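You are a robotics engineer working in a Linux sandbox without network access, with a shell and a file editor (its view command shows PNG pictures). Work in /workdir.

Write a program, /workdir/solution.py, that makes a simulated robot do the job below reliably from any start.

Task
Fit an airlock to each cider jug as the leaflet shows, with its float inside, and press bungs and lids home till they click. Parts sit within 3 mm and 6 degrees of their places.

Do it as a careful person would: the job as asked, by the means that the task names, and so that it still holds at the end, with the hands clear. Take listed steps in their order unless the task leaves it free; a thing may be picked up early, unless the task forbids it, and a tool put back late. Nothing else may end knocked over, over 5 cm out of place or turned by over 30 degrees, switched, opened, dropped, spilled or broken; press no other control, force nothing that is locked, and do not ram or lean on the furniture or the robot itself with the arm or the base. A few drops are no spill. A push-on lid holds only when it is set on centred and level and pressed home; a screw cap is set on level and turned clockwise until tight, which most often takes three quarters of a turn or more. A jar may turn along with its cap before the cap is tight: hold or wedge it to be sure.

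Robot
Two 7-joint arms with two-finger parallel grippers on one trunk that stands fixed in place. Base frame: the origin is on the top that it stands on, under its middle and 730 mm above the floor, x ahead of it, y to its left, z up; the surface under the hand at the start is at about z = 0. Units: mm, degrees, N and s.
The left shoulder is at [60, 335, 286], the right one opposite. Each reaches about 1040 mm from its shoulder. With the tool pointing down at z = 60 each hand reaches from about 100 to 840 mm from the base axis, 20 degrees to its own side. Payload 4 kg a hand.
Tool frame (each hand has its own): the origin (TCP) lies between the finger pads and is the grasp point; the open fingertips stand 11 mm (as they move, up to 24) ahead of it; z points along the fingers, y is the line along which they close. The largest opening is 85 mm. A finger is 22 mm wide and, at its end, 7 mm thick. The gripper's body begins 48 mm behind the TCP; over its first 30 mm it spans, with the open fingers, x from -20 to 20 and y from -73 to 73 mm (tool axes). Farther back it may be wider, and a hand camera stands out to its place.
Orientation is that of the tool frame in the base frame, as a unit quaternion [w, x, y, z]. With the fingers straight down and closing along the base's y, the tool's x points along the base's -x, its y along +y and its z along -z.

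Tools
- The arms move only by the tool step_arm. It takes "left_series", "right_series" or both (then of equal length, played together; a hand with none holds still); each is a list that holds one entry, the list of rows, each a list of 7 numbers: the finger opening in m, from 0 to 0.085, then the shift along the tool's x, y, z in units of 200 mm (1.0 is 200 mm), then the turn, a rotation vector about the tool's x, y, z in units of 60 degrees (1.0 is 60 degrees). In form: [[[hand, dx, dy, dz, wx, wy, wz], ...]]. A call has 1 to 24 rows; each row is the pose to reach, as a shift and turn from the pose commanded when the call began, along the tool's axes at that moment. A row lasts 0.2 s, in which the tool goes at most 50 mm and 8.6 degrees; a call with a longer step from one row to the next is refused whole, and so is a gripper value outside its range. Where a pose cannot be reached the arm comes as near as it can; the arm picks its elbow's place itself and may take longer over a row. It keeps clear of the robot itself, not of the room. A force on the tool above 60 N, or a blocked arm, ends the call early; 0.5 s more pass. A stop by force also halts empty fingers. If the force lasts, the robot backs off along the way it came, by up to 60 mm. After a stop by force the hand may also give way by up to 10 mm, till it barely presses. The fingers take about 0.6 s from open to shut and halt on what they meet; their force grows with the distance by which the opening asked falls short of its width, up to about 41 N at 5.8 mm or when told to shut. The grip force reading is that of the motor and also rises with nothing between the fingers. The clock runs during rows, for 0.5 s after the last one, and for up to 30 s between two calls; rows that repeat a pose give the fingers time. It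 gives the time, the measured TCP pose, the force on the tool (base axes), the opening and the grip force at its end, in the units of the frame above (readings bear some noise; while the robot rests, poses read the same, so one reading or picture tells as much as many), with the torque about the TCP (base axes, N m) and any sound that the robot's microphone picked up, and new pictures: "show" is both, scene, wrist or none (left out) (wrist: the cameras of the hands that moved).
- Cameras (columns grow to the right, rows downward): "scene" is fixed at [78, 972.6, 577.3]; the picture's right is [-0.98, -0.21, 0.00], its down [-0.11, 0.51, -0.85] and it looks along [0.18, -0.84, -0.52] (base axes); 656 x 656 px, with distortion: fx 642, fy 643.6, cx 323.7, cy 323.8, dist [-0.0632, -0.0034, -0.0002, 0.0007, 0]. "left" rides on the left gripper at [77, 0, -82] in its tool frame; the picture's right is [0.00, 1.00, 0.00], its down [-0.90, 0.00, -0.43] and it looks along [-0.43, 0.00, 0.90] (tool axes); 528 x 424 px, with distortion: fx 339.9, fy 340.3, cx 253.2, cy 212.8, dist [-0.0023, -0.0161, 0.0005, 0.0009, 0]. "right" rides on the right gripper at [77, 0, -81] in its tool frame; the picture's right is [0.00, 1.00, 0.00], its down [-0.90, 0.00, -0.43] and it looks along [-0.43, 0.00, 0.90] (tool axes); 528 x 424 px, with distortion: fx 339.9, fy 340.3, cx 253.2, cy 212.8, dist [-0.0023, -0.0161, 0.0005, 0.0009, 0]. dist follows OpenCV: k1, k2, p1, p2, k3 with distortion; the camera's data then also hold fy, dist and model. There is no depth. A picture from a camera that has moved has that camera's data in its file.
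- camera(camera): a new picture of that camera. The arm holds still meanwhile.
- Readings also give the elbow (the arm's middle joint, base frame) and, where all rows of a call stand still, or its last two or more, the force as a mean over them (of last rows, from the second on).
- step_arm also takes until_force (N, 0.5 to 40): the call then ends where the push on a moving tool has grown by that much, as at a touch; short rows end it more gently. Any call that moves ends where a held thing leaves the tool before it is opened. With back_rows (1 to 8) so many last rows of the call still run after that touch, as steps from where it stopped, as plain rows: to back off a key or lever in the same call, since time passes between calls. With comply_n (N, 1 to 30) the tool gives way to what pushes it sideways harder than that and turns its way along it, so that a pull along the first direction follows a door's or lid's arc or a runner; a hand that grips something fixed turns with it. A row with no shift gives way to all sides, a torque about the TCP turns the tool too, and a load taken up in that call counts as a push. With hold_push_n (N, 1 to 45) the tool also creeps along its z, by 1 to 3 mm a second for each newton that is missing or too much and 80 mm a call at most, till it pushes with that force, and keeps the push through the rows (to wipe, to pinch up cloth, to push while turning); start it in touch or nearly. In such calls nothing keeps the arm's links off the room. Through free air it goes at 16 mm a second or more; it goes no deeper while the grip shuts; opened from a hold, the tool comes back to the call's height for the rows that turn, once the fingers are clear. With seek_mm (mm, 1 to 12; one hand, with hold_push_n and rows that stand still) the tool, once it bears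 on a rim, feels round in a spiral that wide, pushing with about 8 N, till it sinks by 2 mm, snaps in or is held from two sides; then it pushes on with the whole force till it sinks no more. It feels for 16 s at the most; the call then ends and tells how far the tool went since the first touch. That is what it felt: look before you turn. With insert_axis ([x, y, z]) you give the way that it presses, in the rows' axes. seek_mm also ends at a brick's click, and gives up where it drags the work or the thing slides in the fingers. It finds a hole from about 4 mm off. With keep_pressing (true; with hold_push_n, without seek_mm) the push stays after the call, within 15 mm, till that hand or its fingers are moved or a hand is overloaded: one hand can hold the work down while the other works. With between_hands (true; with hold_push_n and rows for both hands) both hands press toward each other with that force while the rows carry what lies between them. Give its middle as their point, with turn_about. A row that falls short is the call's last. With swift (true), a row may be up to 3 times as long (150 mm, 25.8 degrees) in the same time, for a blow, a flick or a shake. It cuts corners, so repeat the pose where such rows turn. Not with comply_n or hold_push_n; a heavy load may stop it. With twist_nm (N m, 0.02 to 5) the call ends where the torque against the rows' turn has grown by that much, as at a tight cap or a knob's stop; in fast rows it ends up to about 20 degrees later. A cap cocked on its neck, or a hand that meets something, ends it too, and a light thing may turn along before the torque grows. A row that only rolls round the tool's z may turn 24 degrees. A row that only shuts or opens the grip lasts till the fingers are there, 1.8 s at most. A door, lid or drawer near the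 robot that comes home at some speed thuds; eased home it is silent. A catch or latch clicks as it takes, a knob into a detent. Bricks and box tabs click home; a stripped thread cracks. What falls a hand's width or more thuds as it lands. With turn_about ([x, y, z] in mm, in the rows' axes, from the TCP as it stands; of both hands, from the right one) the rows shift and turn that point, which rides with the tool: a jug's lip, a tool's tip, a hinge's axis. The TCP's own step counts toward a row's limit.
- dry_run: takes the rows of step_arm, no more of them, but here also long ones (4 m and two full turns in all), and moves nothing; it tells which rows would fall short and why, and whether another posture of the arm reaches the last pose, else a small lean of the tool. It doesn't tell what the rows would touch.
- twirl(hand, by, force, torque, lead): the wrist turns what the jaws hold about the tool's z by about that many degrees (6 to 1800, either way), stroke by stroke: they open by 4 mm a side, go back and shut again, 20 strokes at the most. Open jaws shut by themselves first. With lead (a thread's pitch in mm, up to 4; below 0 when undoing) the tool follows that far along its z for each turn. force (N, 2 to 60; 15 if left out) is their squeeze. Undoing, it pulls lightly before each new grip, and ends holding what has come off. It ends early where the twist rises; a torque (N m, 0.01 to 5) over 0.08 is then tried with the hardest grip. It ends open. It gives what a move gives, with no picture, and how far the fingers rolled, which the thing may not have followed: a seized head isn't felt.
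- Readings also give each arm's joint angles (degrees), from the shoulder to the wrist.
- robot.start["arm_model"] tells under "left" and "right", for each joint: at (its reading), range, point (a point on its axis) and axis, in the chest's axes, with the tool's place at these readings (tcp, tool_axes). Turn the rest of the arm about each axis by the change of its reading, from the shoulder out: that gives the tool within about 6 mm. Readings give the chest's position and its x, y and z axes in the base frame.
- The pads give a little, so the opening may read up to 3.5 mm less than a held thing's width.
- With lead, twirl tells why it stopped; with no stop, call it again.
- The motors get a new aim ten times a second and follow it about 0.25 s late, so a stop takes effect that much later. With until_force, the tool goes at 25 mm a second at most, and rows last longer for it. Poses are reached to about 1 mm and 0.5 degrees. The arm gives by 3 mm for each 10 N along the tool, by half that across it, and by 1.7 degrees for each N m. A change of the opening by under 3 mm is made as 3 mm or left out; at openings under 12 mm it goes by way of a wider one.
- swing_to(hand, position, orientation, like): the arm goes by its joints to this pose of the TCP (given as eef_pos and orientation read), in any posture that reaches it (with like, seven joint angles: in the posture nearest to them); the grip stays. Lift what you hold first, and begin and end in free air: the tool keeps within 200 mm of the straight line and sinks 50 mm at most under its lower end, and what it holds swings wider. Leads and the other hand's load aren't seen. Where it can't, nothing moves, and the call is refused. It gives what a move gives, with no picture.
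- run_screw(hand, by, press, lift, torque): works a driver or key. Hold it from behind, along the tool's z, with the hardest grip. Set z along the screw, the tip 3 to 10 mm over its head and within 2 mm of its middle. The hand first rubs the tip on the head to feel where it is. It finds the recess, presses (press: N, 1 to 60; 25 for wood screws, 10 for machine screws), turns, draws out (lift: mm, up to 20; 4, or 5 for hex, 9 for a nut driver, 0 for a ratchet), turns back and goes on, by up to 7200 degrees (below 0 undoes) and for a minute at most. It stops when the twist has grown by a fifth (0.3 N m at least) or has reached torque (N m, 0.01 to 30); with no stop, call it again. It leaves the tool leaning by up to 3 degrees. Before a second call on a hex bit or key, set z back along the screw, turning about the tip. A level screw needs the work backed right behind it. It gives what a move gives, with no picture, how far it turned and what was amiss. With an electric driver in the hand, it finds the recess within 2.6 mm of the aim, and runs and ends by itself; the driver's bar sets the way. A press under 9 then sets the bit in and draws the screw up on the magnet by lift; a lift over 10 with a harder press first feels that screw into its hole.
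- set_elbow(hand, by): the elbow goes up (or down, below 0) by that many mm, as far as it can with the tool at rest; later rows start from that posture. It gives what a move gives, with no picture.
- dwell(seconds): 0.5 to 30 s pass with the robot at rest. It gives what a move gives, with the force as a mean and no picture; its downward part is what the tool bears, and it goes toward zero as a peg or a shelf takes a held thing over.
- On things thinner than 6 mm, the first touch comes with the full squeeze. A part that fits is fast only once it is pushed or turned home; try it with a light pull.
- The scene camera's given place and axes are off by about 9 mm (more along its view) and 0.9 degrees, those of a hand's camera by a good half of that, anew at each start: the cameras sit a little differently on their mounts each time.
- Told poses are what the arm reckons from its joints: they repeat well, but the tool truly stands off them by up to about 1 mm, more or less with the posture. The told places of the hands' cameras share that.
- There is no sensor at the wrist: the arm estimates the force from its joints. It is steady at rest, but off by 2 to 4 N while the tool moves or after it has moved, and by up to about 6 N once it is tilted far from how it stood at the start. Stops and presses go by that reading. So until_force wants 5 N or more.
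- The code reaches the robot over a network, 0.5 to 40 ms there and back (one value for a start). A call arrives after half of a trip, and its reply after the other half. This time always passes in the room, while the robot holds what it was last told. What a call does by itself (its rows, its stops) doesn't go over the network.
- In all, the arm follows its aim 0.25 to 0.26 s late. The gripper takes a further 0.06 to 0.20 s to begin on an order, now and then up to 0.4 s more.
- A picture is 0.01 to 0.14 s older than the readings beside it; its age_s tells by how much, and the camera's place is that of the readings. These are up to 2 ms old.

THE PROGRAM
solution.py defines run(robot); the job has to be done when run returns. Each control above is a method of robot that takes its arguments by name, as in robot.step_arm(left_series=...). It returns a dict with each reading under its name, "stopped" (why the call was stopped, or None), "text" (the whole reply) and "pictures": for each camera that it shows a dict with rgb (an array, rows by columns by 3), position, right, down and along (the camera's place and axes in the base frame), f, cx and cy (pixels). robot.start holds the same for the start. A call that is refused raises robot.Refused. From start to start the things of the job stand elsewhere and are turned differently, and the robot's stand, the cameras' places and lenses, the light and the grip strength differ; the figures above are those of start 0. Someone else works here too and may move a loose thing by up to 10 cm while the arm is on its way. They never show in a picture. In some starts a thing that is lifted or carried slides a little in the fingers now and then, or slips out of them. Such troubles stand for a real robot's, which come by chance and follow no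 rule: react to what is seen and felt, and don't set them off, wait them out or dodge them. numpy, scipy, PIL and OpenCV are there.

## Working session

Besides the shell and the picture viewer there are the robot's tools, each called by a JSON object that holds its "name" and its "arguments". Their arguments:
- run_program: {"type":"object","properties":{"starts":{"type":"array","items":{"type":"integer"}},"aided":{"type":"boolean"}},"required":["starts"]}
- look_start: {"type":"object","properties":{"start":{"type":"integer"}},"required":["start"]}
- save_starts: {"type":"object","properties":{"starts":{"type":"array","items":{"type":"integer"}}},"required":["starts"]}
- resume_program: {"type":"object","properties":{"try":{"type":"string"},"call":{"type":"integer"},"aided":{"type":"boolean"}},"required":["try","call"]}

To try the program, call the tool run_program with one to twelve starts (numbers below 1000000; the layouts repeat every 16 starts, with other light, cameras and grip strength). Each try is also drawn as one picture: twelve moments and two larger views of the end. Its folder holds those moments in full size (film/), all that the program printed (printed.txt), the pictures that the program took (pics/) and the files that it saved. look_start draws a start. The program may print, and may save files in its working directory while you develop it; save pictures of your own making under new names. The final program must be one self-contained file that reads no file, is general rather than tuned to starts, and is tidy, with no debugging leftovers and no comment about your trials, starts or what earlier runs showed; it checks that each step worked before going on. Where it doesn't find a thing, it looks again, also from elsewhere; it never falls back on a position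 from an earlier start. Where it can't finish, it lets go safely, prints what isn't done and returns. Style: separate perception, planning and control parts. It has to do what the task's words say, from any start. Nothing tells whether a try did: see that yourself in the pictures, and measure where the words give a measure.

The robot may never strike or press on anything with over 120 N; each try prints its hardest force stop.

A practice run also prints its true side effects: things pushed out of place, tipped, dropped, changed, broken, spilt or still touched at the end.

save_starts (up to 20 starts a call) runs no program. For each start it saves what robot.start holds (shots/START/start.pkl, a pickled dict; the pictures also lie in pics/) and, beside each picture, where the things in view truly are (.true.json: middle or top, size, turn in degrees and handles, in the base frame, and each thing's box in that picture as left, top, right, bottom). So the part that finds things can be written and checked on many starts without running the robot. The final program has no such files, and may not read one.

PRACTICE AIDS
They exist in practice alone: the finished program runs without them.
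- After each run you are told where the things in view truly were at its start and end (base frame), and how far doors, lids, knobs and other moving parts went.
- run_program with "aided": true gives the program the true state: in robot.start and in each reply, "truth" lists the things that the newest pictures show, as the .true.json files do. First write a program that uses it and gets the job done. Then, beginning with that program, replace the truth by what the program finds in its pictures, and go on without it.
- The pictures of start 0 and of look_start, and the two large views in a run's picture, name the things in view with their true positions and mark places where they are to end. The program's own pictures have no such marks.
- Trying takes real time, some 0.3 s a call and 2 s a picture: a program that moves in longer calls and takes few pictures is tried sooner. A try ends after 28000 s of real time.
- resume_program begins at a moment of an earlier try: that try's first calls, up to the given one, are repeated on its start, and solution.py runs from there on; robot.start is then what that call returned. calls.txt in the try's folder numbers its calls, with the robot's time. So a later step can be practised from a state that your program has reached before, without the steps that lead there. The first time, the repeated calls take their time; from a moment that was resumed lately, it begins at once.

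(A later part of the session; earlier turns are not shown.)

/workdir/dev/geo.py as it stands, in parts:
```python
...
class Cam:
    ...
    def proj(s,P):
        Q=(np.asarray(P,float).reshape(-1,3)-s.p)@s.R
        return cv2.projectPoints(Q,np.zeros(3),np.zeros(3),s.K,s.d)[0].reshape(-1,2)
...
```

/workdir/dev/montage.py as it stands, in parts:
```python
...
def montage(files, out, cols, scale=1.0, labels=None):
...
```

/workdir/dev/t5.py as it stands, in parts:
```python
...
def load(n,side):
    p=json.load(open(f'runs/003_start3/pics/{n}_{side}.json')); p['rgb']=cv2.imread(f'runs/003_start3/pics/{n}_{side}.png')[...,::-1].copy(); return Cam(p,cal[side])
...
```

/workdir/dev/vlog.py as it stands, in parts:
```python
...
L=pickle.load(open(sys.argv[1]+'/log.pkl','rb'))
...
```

```bash
cd /workdir; ls dev dev/x dev/src runs; cat dev/x/lib0.py; cat dev/x/kin.py
```

```text
dev:
cal3.pkl
geo.py
m0.png
m1.png
m2.png
m3.png
montage.py
src
t1.py
t2.py
t3.py
t4.py
t5.py
vlog.py
x

dev/src:

dev/x:
e1.py
e2.py
e3.py
e4.py
e5.py
kin.py
lib0.py
rec.py

runs:
002_start3
003_start3
004_start3
005_start3
006_start3
007_start22
007_start23
008_start16
008_start17
008_start18
008_start19
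008_start20
008_start21
008_start25
008_start28
008_start29
008_start30
008_start31
import numpy as np, cv2, pickle, time
from scipy.spatial.transform import Rotation as Rot
np.set_printoptions(precision=2,suppress=True,linewidth=200)
def unit(v): v=np.asarray(v,float); return v/np.linalg.norm(v)
def Rz(d): return Rot.from_euler('z',d,degrees=True).as_matrix()
def Ry(d): return Rot.from_euler('y',d,degrees=True).as_matrix()
def Rx(d): return Rot.from_euler('x',d,degrees=True).as_matrix()
DOWN=np.diag([-1.,1,-1])
def tool(yaw,pitch=0):
    # yaw 0: camera on the robot's side.  pitch>0: fingers swing towards the camera's side (camera looks more down)
    return Rz(yaw)@DOWN@Ry(pitch)
CAMP=np.array([77,0,-82.]); CAMA=unit([-0.43,0,0.903])
class Arm:
    def __init__(s,robot,side):
        s.r=robot; s.side=side; s.grip=85; s.take(robot.start)
    def take(s,rep):
        s.rep=rep; s.p=np.array(rep[s.side+'_eef_pos'],float); q=rep[s.side+'_orientation']
        s.R=Rot.from_quat([q[1],q[2],q[3],q[0]]).as_matrix(); s.q=np.array(rep[s.side+'_joint angles'])
        s.f=np.array(rep[s.side+'_ft_force']); s.w=rep[s.side+'_gripper_width']
        return rep
    def rows(s,p,R,step,turn,hold):
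        d=s.R.T@(np.asarray(p)-s.p); w=Rot.from_matrix(s.R.T@R).as_rotvec(degrees=True)
        n=max(1,int(np.ceil(max(np.linalg.norm(d)/step,np.linalg.norm(w)/turn))))
        return d,w,n
    def move(s,p,R=None,step=45,turn=8,hold=0,grip=None,**kw):
        if R is None: R=s.R
        if grip is not None: s.grip=grip
        while True:
            d,w,n=s.rows(p,R,step,turn,hold)
            m=min(n,24-hold)
            rows=[[s.grip/1000,*(d*k/n/200),*(w*k/n/60)] for k in range(1,m+1)]
            rows+= [rows[-1]]*hold
            rep=s.take(s.r.step_arm(**{s.side+'_series':[[[float(x) for x in r] for r in rows]]},**kw))
            if m==n or rep['stopped']: return rep
    def still(s,n=3,grip=None,**kw):
        if grip is not None: s.grip=grip
        return s.take(s.r.step_arm(**{s.side+'_series':[[[s.grip/1000,0,0,0,0,0,0]]*n]},**kw))
    def swing(s,p,R,like=None):
        q=Rot.from_matrix(R).as_quat()
        kw={} if like is None else {'like':[float(x) for x in like]}
        return s.take(s.r.swing_to(hand=s.side,position=[float(x) for x in p],orientation=[float(q[3]),float(q[0]),float(q[1]),float(q[2])],**kw))
    def aim(s,target,dist,yaw,pitch):
        R=tool(yaw,pitch); return np.asarray(target)-R@(CAMA*dist+CAMP),R
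    def snap(s):
        return s.r.camera(camera=s.side)
    def show(s,tag=''):
        print(tag,s.side,'t',s.rep['time'],'p',s.p,'z',s.R[:,2],'q',s.q,'f',s.f,'w',s.w,'stop',s.rep['stopped'])
def things(rep,name): return [t for t in rep['truth']['things'] if t['name']==name] if isinstance(rep['truth'],dict) else [t for t in rep['truth'] if t['name']==name]
UPPER,FORE,HAND=420.8,314.4,309.5
def shoulder(side): return np.array([60.,330. if side=='left' else -330.,285.8])
def ik(side,p,R):
    W=p-HAND*R[:,2]-shoulder(side); az=np.arctan2(W[1],W[0]); r=np.hypot(W[0],W[1]); d2=W@W
    c=(d2-UPPER**2-FORE**2)/(2*UPPER*FORE)
    if abs(c)>1: return None
    j4=np.arccos(c); j2=np.arctan2(r,W[2])-np.arctan2(FORE*np.sin(j4),UPPER+FORE*c)
    M=(Rz(np.degrees(az))@Ry(np.degrees(j2+j4))).T@R@np.diag([-1.,-1,1])
    a,b,g=np.arctan2(M[1,2],M[0,2]),np.arccos(M[2,2]),np.arctan2(M[2,1],-M[2,0])
    s=1 if side=='left' else -1
    return np.degrees([-s*az,j2,0,j4,s*a,b,s*g])
def station(cam,tgt,yaw):
    a=unit(np.array(tgt,float)-cam); rt=Rz(yaw)@[0,1,0]; rt=unit(rt-a*(rt@a)); dn=np.cross(a,rt)
    M=np.array([[0,1,0],[-.903,0,-.43],[-.43,0,.903]]).T
    U,_,V=np.linalg.svd(np.stack([rt,dn,a],1)@M.T); R=U@V
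    return np.array(cam)-R@CAMP,R
SURVEY={'left':[((300,640,420),(330,600,0),-20),((470,600,500),(400,580,0),-120),((480,470,420),(360,480,0),-210),((400,400,540),(380,420,0),-270),
                ((480,300,420),(370,320,0),-190),((340,200,480),(380,240,0),-100),((460,80,420),(340,120,0),-250)],
        'right':[((300,220,440),(330,200,0),-30),((460,100,520),(380,100,0),-120),((470,-40,420),(330,-60,0),-200),((300,-120,540),(320,-100,0),-260),
                ((460,-240,420),(320,-240,0),-170),((360,-400,500),(300,-370,0),-90),((420,-560,420),(290,-480,0),-250)]}
```

```bash
cd /workdir; cat dev/geo.py; cat dev/montage.py; cat dev/x/e5.py
```

```text
import numpy as np, cv2, pickle
from scipy.spatial.transform import Rotation as Rot
from scipy.optimize import least_squares
np.set_printoptions(precision=2,suppress=True,linewidth=200)
class Cam:
    def __init__(s,pic,corr=None):
        s.pic=pic; s.rgb=pic['rgb']; s.K=np.array([[pic['f'],0,pic['cx']],[0,pic.get('fy',pic['f']),pic['cy']],[0,0,1]]); s.d=np.array(pic['dist'],float)
        R=np.stack([pic['right'],pic['down'],pic['along']],1); U,_,V=np.linalg.svd(R); s.R0=U@V; s.p0=np.array(pic['position'],float)
        s.set(np.zeros(6) if corr is None else corr)
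    def set(s,c):
        s.R=s.R0@Rot.from_rotvec(c[3:],degrees=True).as_matrix(); s.p=s.p0+s.R0@c[:3]
    def norm(s,uv):
        n=cv2.undistortPoints(np.asarray(uv,float).reshape(-1,1,2),s.K,s.d).reshape(-1,2); n=np.c_[n,np.ones(len(n))]; return n/np.linalg.norm(n,axis=1,keepdims=True)
    def rays(s,uv): return s.norm(uv)@s.R.T
    def proj(s,P):
        Q=(np.asarray(P,float).reshape(-1,3)-s.p)@s.R
        return cv2.projectPoints(Q,np.zeros(3),np.zeros(3),s.K,s.d)[0].reshape(-1,2)
    def onz(s,uv,z):
        r=s.rays(uv); return s.p+r*((z-s.p[2])/r[:,2])[:,None]
def tri(cams,uvs):
    A=np.zeros((3,3));b=np.zeros(3)
    for c,uv in zip(cams,uvs):
        r=c.rays(uv)[0]; M=np.eye(3)-np.outer(r,r); A+=M; b+=M@c.p
    return np.linalg.solve(A,b)
def calib(cams,verbose=True):
    sift=cv2.SIFT_create(contrastThreshold=0.015,enable_precise_upscale=True); F=[]
    for c in cams:
        g=cv2.cvtColor(c.rgb,cv2.COLOR_RGB2GRAY)
        k,d=sift.detectAndCompute(g,None); F.append((np.array([x.pt for x in k]),d))
    I=[];J=[];A=[];B=[]
    bf=cv2.BFMatcher()
    for i in range(len(cams)):
        for j in range(i):
            if np.linalg.norm(cams[i].p0-cams[j].p0)<30: continue
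            m=[a for a,b in bf.knnMatch(F[i][1],F[j][1],k=2) if a.distance<0.75*b.distance]
            if len(m)<8: continue
            ua=F[i][0][[x.queryIdx for x in m]]; ub=F[j][0][[x.trainIdx for x in m]]
            ok=np.linalg.norm(ua-ub,axis=1)>3
            A.append(cams[i].norm(ua)[ok]); B.append(cams[j].norm(ub)[ok]); I+= [i]*ok.sum(); J+=[j]*ok.sum()
    A=np.vstack(A);B=np.vstack(B);I=np.array(I);J=np.array(J)
    R0=np.array([c.R0 for c in cams]); P0=np.array([c.p0 for c in cams])
    def geo(x):
        D=Rot.from_rotvec(x[3:],degrees=True).as_matrix(); R=R0@D; P=P0+R0@x[:3]
        return np.einsum('nij,nj->ni',R[I],A),np.einsum('nij,nj->ni',R[J],B),P[I],P[J]
    def res(x):
        a,b,p,q=geo(x); t=q-p; na=np.cross(t,b); nb=np.cross(t,a)
        return 340*np.sum(a*na,1)/np.sqrt(np.sum(na*na,1)+np.sum(nb*nb,1))
    x=np.zeros(6)
    for sc in (5,2,0.7,0.4):
        r=least_squares(lambda x:np.r_[res(x),x[:3]/5*sc,x[3:]/.5*sc],x,loss='cauchy',f_scale=sc); x=r.x
    e=res(x); ok=np.abs(e)<1
    if verbose: print('n',len(e),'inl',ok.sum(),'rms',e[ok].std(),'x',x,'sd',np.sqrt(np.diag(np.linalg.inv(r.jac.T@r.jac)))*e[ok].std())
    a,b,p,q=geo(x); n=np.cross(a,b); s=np.sum(np.cross(q-p,b)*n,1)/np.sum(n*n,1); X=p+a*s[:,None]
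    ok&=(np.linalg.norm(n,axis=1)>0.2)&(s>50)
    for c in cams: c.set(x)
    return x,X[ok]
def Rz(d): return Rot.from_euler('z',d,degrees=True).as_matrix()
def ortho(c,origin,ex,ey,w,h,res):
    xs=(np.arange(int(w/res))+.5)*res-w/2; ys=(np.arange(int(h/res))+.5)*res-h/2
    P=np.asarray(origin,float)+xs[None,:,None]*np.asarray(ex)+ys[:,None,None]*np.asarray(ey)
    Q=(P-c.p)@c.R; x=Q[...,0]/Q[...,2]; y=Q[...,1]/Q[...,2]; r2=x*x+y*y; k1,k2,p1,p2,k3=c.d
    g=1+k1*r2+k2*r2*r2; u=x*g+2*p1*x*y+p2*(r2+2*x*x); v=y*g+p1*(r2+2*y*y)+2*p2*x*y
    u[r2>1.3]=-10
    return cv2.remap(c.rgb,(u*c.K[0,0]+c.K[0,2]).astype('f4'),(v*c.K[1,1]+c.K[1,2]).astype('f4'),cv2.INTER_CUBIC)[...,::-1].copy()
def grid(im,w,h,res,step=10,col=(0,255,255)):
    for x in np.arange(-np.floor(w/2/step)*step,w/2,step):
        u=int((x+w/2)/res); cv2.line(im,(u,0),(u,8 if x%50 else 16),col,1); cv2.line(im,(u,im.shape[0]//2-3),(u,im.shape[0]//2+3),col,1)
    for y in np.arange(-np.floor(h/2/step)*step,h/2,step):
        v=int((y+h/2)/res); cv2.line(im,(0,v),(8 if y%50 else 16,v),col,1); cv2.line(im,(im.shape[1]//2-3,v),(im.shape[1]//2+3,v),col,1)
    return im
import cv2, numpy as np, sys
def montage(files, out, cols, scale=1.0, labels=None):
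    ims=[cv2.imread(f) if isinstance(f,str) else f for f in files]
    ims=[cv2.resize(i,None,fx=scale,fy=scale,interpolation=cv2.INTER_AREA if scale<1 else cv2.INTER_CUBIC) for i in ims]
    h=max(i.shape[0] for i in ims); w=max(i.shape[1] for i in ims)
    rows=(len(ims)+cols-1)//cols
    M=np.zeros((rows*h,cols*w,3),np.uint8)
    for k,i in enumerate(ims):
        r,c=divmod(k,cols); M[r*h:r*h+i.shape[0],c*w:c*w+i.shape[1]]=i
        t=labels[k] if labels else (files[k][-28:] if isinstance(files[k],str) else str(k))
        cv2.putText(M,t,(c*w+3,r*h+14),0,0.45,(0,255,255),1)
    cv2.imwrite(out,M)
if __name__=='__main__':
    montage(sys.argv[4:],sys.argv[1],int(sys.argv[2]),float(sys.argv[3]))
LOG=[]; TRUTH={}
def note(rep):
    for t in rep.get('truth',[]): TRUTH[(t['name'],tuple(t['centre']))]=t
def shot(A,tag):
    rep=A.still(1,show='wrist'); note(rep)
    LOG.append(dict(tag=tag,side=A.side,p=A.p.copy(),R=A.R.copy(),q=A.q.copy(),w=A.w,pic=rep['pictures'][A.side]))
def goto(A,p,R):
    q=ik(A.side,p,R)
    try:
        t=A.rep['time']; A.swing(p,R,like=q)
        if np.abs(A.q-q).max()>6 or A.rep['stopped']: print('posture',A.side,q,A.q,A.rep['stopped'])
        return True
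    except A.r.Refused as e:
        print('refused',A.side,p,q,e); return False
def park(A):
    s=1 if A.side=='left' else -1
    goto(A,np.array([230,s*640,430.]),tool(s*60-180))
def okq(q): return q is not None and q[3]<138 and q[3]>25 and 20<q[5]<112 and abs(q[6])<160 and abs(q[4])<120
def run(robot):
    rng=np.random.default_rng(int(robot.start['left_eef_pos'][0]*10)+int(robot.start['pictures']['scene']['rgb'].sum())%1000)
    note(robot.start)
    L=Arm(robot,'left'); R=Arm(robot,'right')
    for A in (L,R): A.move([A.p[0],A.p[1],400])
    park(L)
    for A in (R,L):
        for c,t,y in SURVEY[A.side]:
            p,Rm=station(np.array(c,float),t,y)
            if goto(A,p,Rm): shot(A,'survey')
        leaf=[t for t in TRUTH.values() if t['name']=='airlock leaflet'][0]['centre']
        names=('airlock body','airlock float') if A is L else ('bored bung','airlock lid')
        parts=[t for t in TRUTH.values() if t['name'] in names]
        if A is R: parts=sorted(parts,key=lambda t:-t['tilt'])[:4]
        for t in parts:
            for k in range(300):
                tg=np.array(t['centre'],float); az=rng.uniform(0,6.28); el=np.radians(rng.uniform(0,32)); d=rng.uniform(230,330)
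                cam=tg+d*np.array([np.sin(el)*np.cos(az),np.sin(el)*np.sin(az),np.cos(el)])
                p,Rm=station(cam,tg,rng.uniform(0,360))
                if p[2]<190 or not okq(ik(A.side,p,Rm)) or not okq(ik(A.side,np.r_[p[:2],340],Rm)): continue
                if any(x[0]>leaf[0]-80 and abs(x[1]-leaf[1])<310 for x in (p,cam)): continue
                if np.hypot(*(p-shoulder(A.side))[:2])<200 or np.hypot(*(cam-shoulder(A.side))[:2])<170 or min(np.hypot(*cam[:2]),np.hypot(*p[:2]))<170: continue
                if goto(A,np.r_[p[:2],340],Rm):
                    A.move(p,Rm); shot(A,'close'); A.move(np.r_[p[:2],340],Rm); break
        park(A)
    pickle.dump(dict(log=LOG,truth=list(TRUTH.values()),start={k:v for k,v in robot.start.items()}),open('log.pkl','wb'))
```

```bash
cd /workdir; cat dev/vlog.py; cat > dev/vs.py <<'E'
import pickle,sys,numpy as np,cv2
sys.path.insert(0,'/workdir/dev')
from montage import montage
D=pickle.load(open(f'/workdir/runs/{sys.argv[1]}/log.pkl','rb')); L=D['log']
tag=sys.argv[2]; cols=int(sys.argv[3]); sc=float(sys.argv[4])
idx=[i for i,l in enumerate(L) if l['tag']==tag]
montage([L[i]['pic']['rgb'][...,::-1].copy() for i in idx],'/workdir/dev/m0.png',cols,sc,[f"{i} {L[i]['side']}" for i in idx])
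for t in D['truth']: print({k:v for k,v in t.items() if k not in('box',)})
E
python dev/vs.py 007_start23 survey 4 0.75
```

```text
import cv2,sys,pickle
sys.path.insert(0,'dev')
from montage import montage
L=pickle.load(open(sys.argv[1]+'/log.pkl','rb'))
idx=[int(a) for a in sys.argv[4:]] or range(len(L))
montage([L[i]['pic']['rgb'][...,::-1].copy() for i in idx],'dev/m0.png',int(sys.argv[2]),float(sys.argv[3]),[f"{i} {L[i]['tag']}" for i in idx])
{'name': 'cider carrier', 'centre': [242.0, -97.0, 76.0], 'size': [324.0, 104.0, 152.0], 'yaw': -90.0, 'tilt': 0, 'foot_top_z': [0.0, 152.0]}
{'name': 'airlock body', 'centre': [330.0, 94.0, 17.0], 'size': [33.0, 33.0, 90.0], 'yaw': 82.0, 'tilt': 90, 'foot_top_z': [-5.0, 38.0]}
{'name': 'airlock float', 'centre': [303.0, 67.0, 18.0], 'size': [21.0, 21.0, 36.0], 'yaw': -110.0, 'tilt': 0, 'foot_top_z': [0.0, 36.0]}
{'name': 'airlock body', 'centre': [303.0, 203.0, 58.0], 'size': [33.0, 33.0, 90.0], 'yaw': -99.0, 'tilt': 0, 'foot_top_z': [13.0, 103.0]}
{'name': 'airlock body', 'centre': [415.0, 116.0, 16.0], 'size': [33.0, 33.0, 90.0], 'yaw': -159.0, 'tilt': 90, 'foot_top_z': [-7.0, 40.0]}
{'name': 'bored bung', 'centre': [210.0, -340.0, 23.0], 'size': [39.0, 39.0, 27.0], 'yaw': -90.0, 'tilt': 0, 'foot_top_z': [9.0, 36.0]}
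{'name': 'airlock lid', 'centre': [271.0, -306.0, 14.0], 'size': [38.0, 38.0, 12.0], 'yaw': 77.0, 'tilt': 27, 'foot_top_z': [-2.0, 30.0]}
{'name': 'bored bung', 'centre': [245.0, -395.0, 23.0], 'size': [39.0, 39.0, 27.0], 'yaw': -90.0, 'tilt': 0, 'foot_top_z': [9.0, 36.0]}
{'name': 'airlock lid', 'centre': [340.0, -395.0, 15.0], 'size': [38.0, 38.0, 12.0], 'yaw': -90.0, 'tilt': 0, 'foot_top_z': [9.0, 21.0]}
{'name': 'bored bung', 'centre': [151.0, -500.0, 17.0], 'size': [39.0, 39.0, 27.0], 'yaw': 5.0, 'tilt': 62, 'foot_top_z': [-14.0, 48.0]}
{'name': 'airlock lid', 'centre': [258.0, -528.0, 6.0], 'size': [38.0, 38.0, 12.0], 'yaw': 126.0, 'tilt': 0, 'foot_top_z': [0.0, 12.0]}
{'name': 'airlock leaflet', 'centre': [546.0, -8.0, 133.0], 'size': [420.0, 193.0, 265.0], 'yaw': -85.0, 'tilt': 0, 'foot_top_z': [0.0, 265.0]}
{'name': 'bung board', 'centre': [270.0, -395.0, 5.0], 'size': [170.0, 210.0, 9.0], 'yaw': -90.0, 'tilt': 0, 'foot_top_z': [0.0, 9.0]}
{'name': 'empty cider bottle', 'centre': [800.0, -420.0, 220.0], 'size': [74.0, 74.0, 300.0], 'yaw': -180.0, 'tilt': 0, 'foot_top_z': [70.0, 370.0]}
{'name': 'airlock board', 'centre': [283.0, 206.0, 23.0], 'size': [170.0, 210.0, 45.0], 'yaw': -99.0, 'tilt': 0, 'foot_top_z': [0.0, 45.0]}
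{'name': 'airlock float', 'centre': [224.0, 215.0, 27.0], 'size': [21.0, 21.0, 36.0], 'yaw': -99.0, 'tilt': 0, 'foot_top_z': [9.0, 45.0]}
{'name': 'airlock float', 'centre': [215.0, 161.0, 27.0], 'size': [21.0, 21.0, 36.0], 'yaw': -99.0, 'tilt': 0, 'foot_top_z': [9.0, 45.0]}
{'name': 'shaker plug', 'centre': [470.0, 901.0, 370.0], 'size': [30.0, 34.0, 28.0], 'yaw': 0.0, 'tilt': 90, 'foot_top_z': [353.0, 387.0]}
{'name': 'shaker cord', 'centre': [479.0, 862.0, 202.0], 'corners': [[526.0, 780.0, 150.0], [526.0, 780.0, 150.0], [471.0, 899.0, 323.0], [468.0, 896.0, 257.0]], 'top_z': 340.0}
{'name': 'shaker clamp pad', 'centre': [680.0, 700.0, 346.0], 'moves': 'slides', 'axis': [0.0, 0.0, -1.0], 'now': 0.0, 'shut_open': [0.0, 8.0]}
{'name': 'shaker clamp arm', 'centre': [680.0, 701.0, 372.0], 'handles': [[680.0, 636.0, 394.0]], 'moves': 'turns', 'axis': [0.0, 0.0, 1.0], 'pivot': [680.0, 780.0, 370.0], 'now': 0.0, 'shut_open': [0.0, 110.0]}
{'name': 'shaker clamp screw', 'centre': [680.0, 700.0, 398.0], 'handles': [[680.0, 700.0, 399.0]], 'moves': 'turns', 'axis': [0.0, 0.0, -1.0], 'pivot': [680.0, 700.0, 390.0], 'now': 0.0, 'shut_open': [0.0, 720.0]}
{'name': 'shaker cradle', 'centre': [680.0, 720.0, 244.0], 'moves': 'slides', 'axis': [1.0, 0.0, 0.0], 'now': -0.0, 'shut_open': [-8.0, 8.0]}
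```

View /workdir/dev/m0.png

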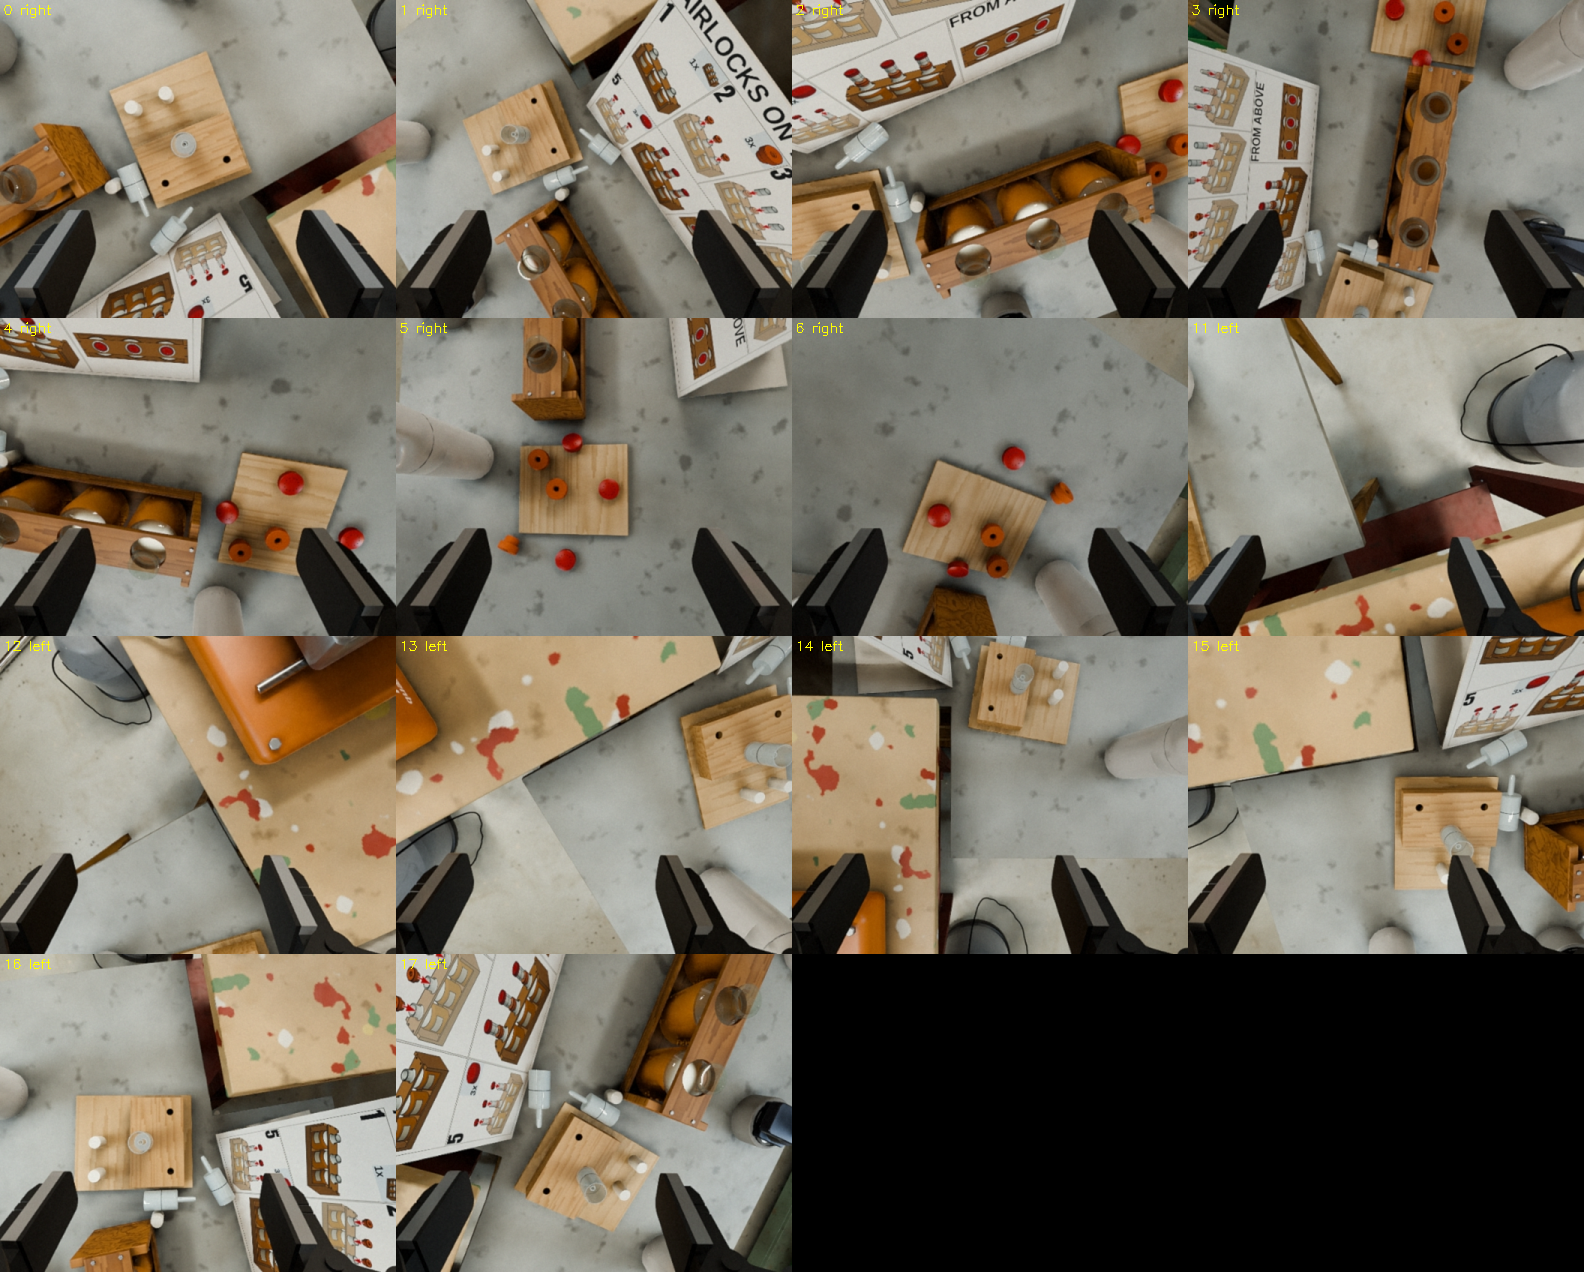

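```bash
cd /workdir; cat > dev/vs2.py <<'E'
import pickle,sys,glob,numpy as np,cv2
sys.path.insert(0,'/workdir/dev')
from montage import montage
ims=[];lab=[]
for f in sorted(glob.glob('/workdir/runs/00[78]*/log.pkl')):
    D=pickle.load(open(f,'rb')); L=[l for l in D['log'] if l['tag']=='survey']
    for k in map(int,sys.argv[3:]):
        ims.append(L[k]['pic']['rgb'][...,::-1].copy()); lab.append(f.split('/')[-2]+' '+str(k))
montage(ims,'/workdir/dev/m0.png',int(sys.argv[1]),float(sys.argv[2]),lab)
E
python dev/vs2.py 4 0.9 10
```

```text
(no output)
```

View /workdir/dev/m0.png

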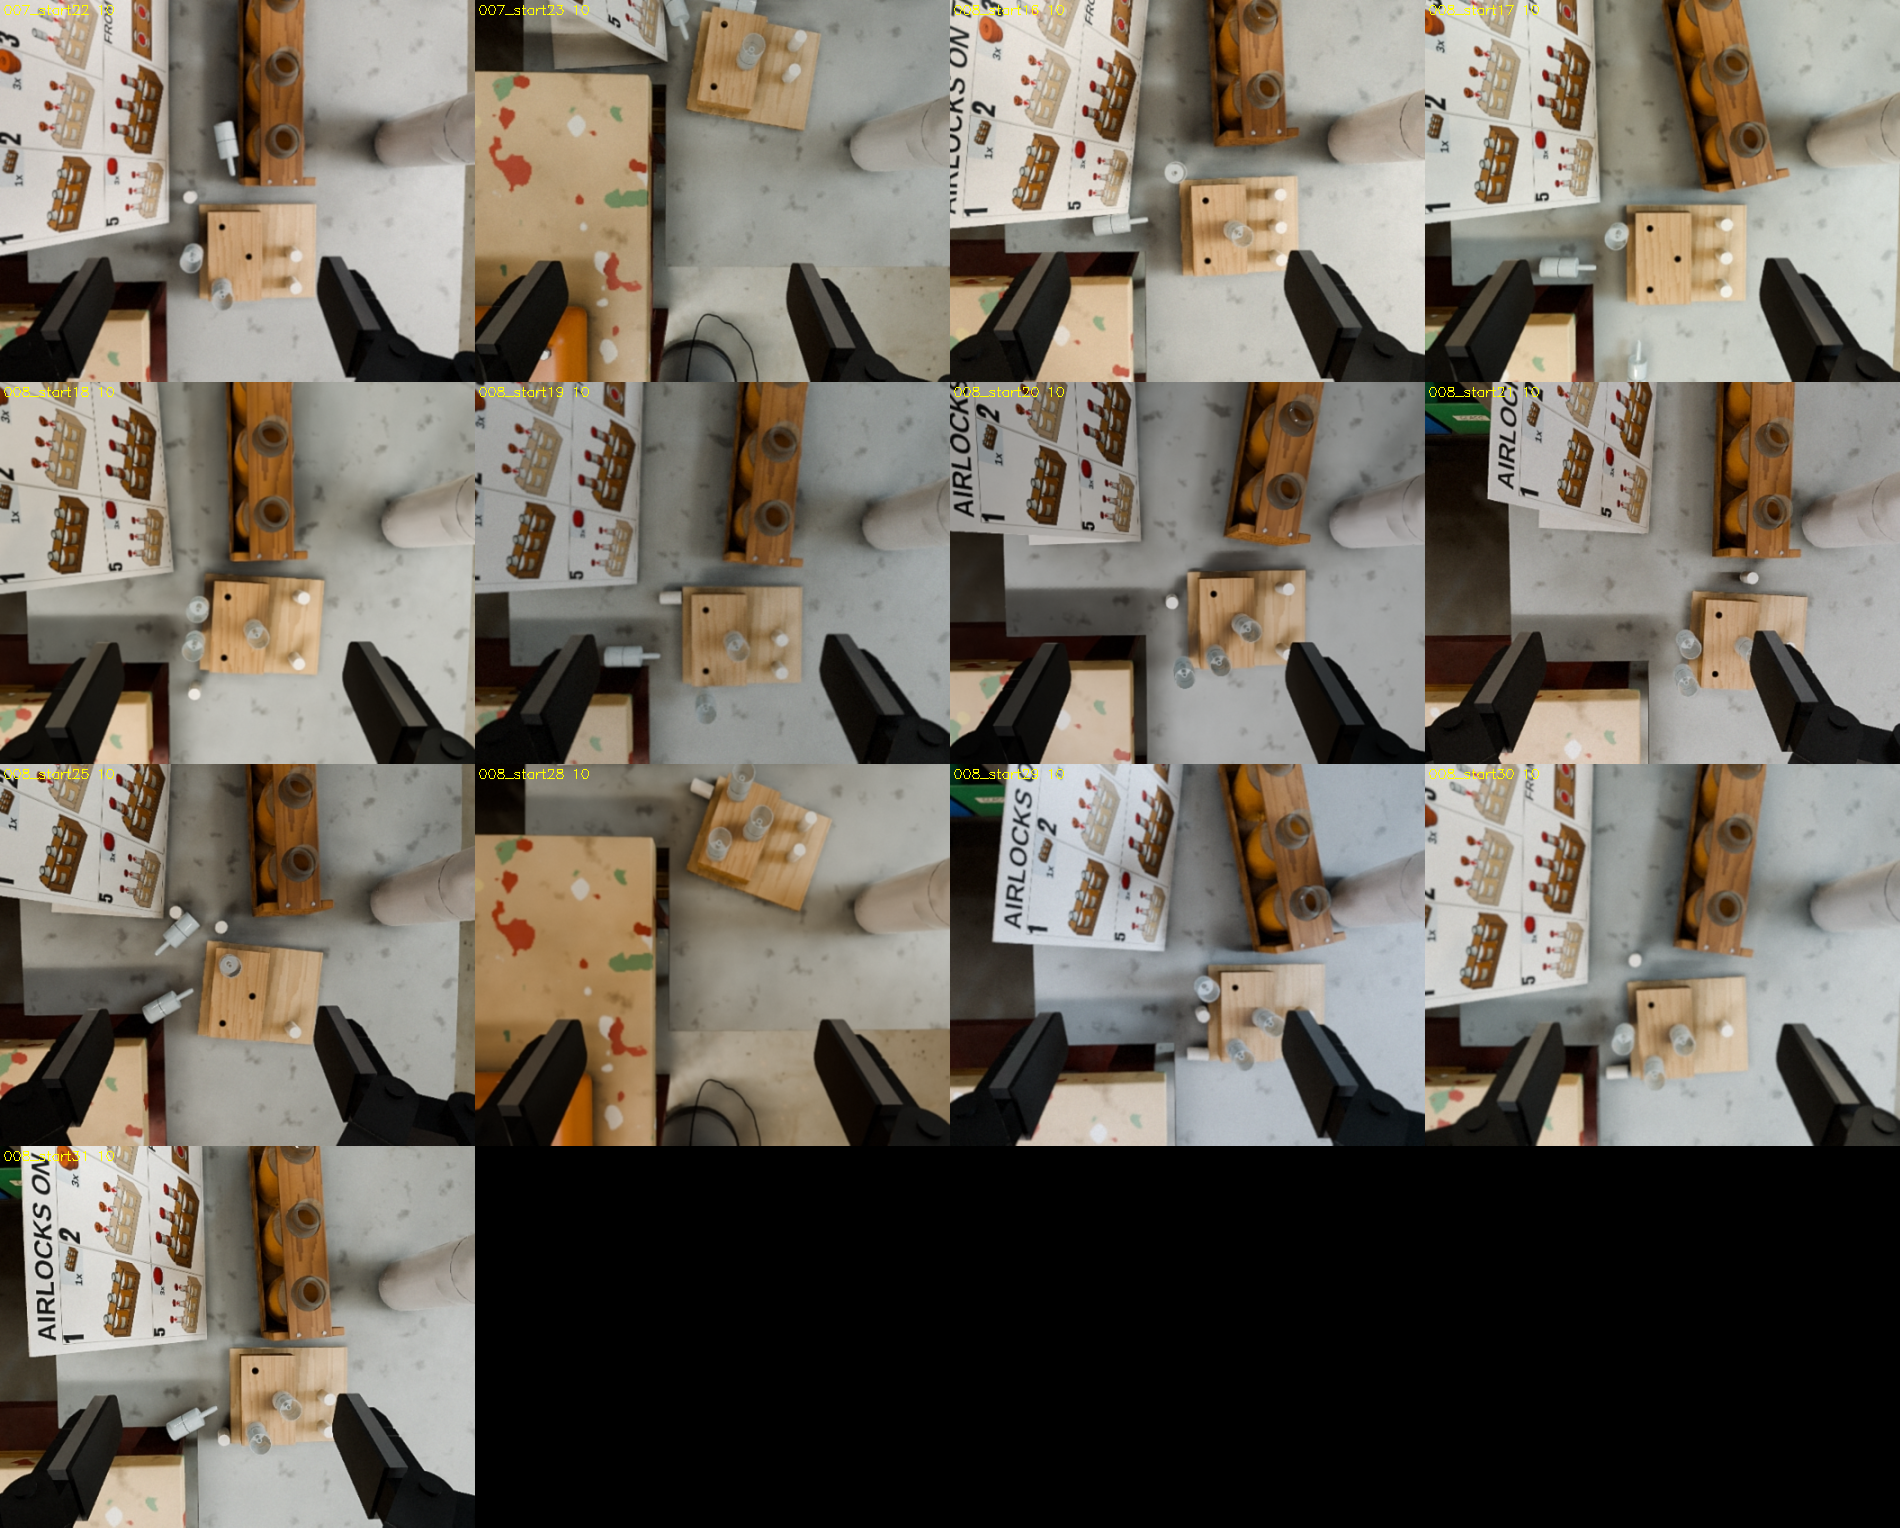

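```bash
cd /workdir; cat > dev/vs3.py <<'E'
import pickle,sys,glob,numpy as np,cv2
sys.path.insert(0,'/workdir/dev')
from montage import montage
from geo import Cam
ims=[];lab=[]
for f in sorted(glob.glob('/workdir/runs/00[78]*/log.pkl')):
    D=pickle.load(open(f,'rb')); L=[l for l in D['log'] if l['tag']=='close']
    T=[t for t in D['truth'] if t['name']==sys.argv[1]]
    for l in L:
        c=Cam(l['pic'])
        for t in T:
            u=c.proj(t['centre'])[0]
            if np.hypot(u[0]-c.K[0,2],u[1]-c.K[1,2])<20:
                h=int(sys.argv[2]); x,y=int(u[0]),int(u[1])
                ims.append(c.rgb[y-h:y+h,x-h:x+h,::-1].copy()); lab.append(f.split('/')[-2][-2:]+' '+str(t['tilt'])+' z'+str(t['centre'][2]))
montage(ims,'/workdir/dev/m0.png',int(sys.argv[3]),float(sys.argv[4]),lab)
E
python dev/vs3.py "airlock body" 70 8 1.6
```

```text
(no output)
```

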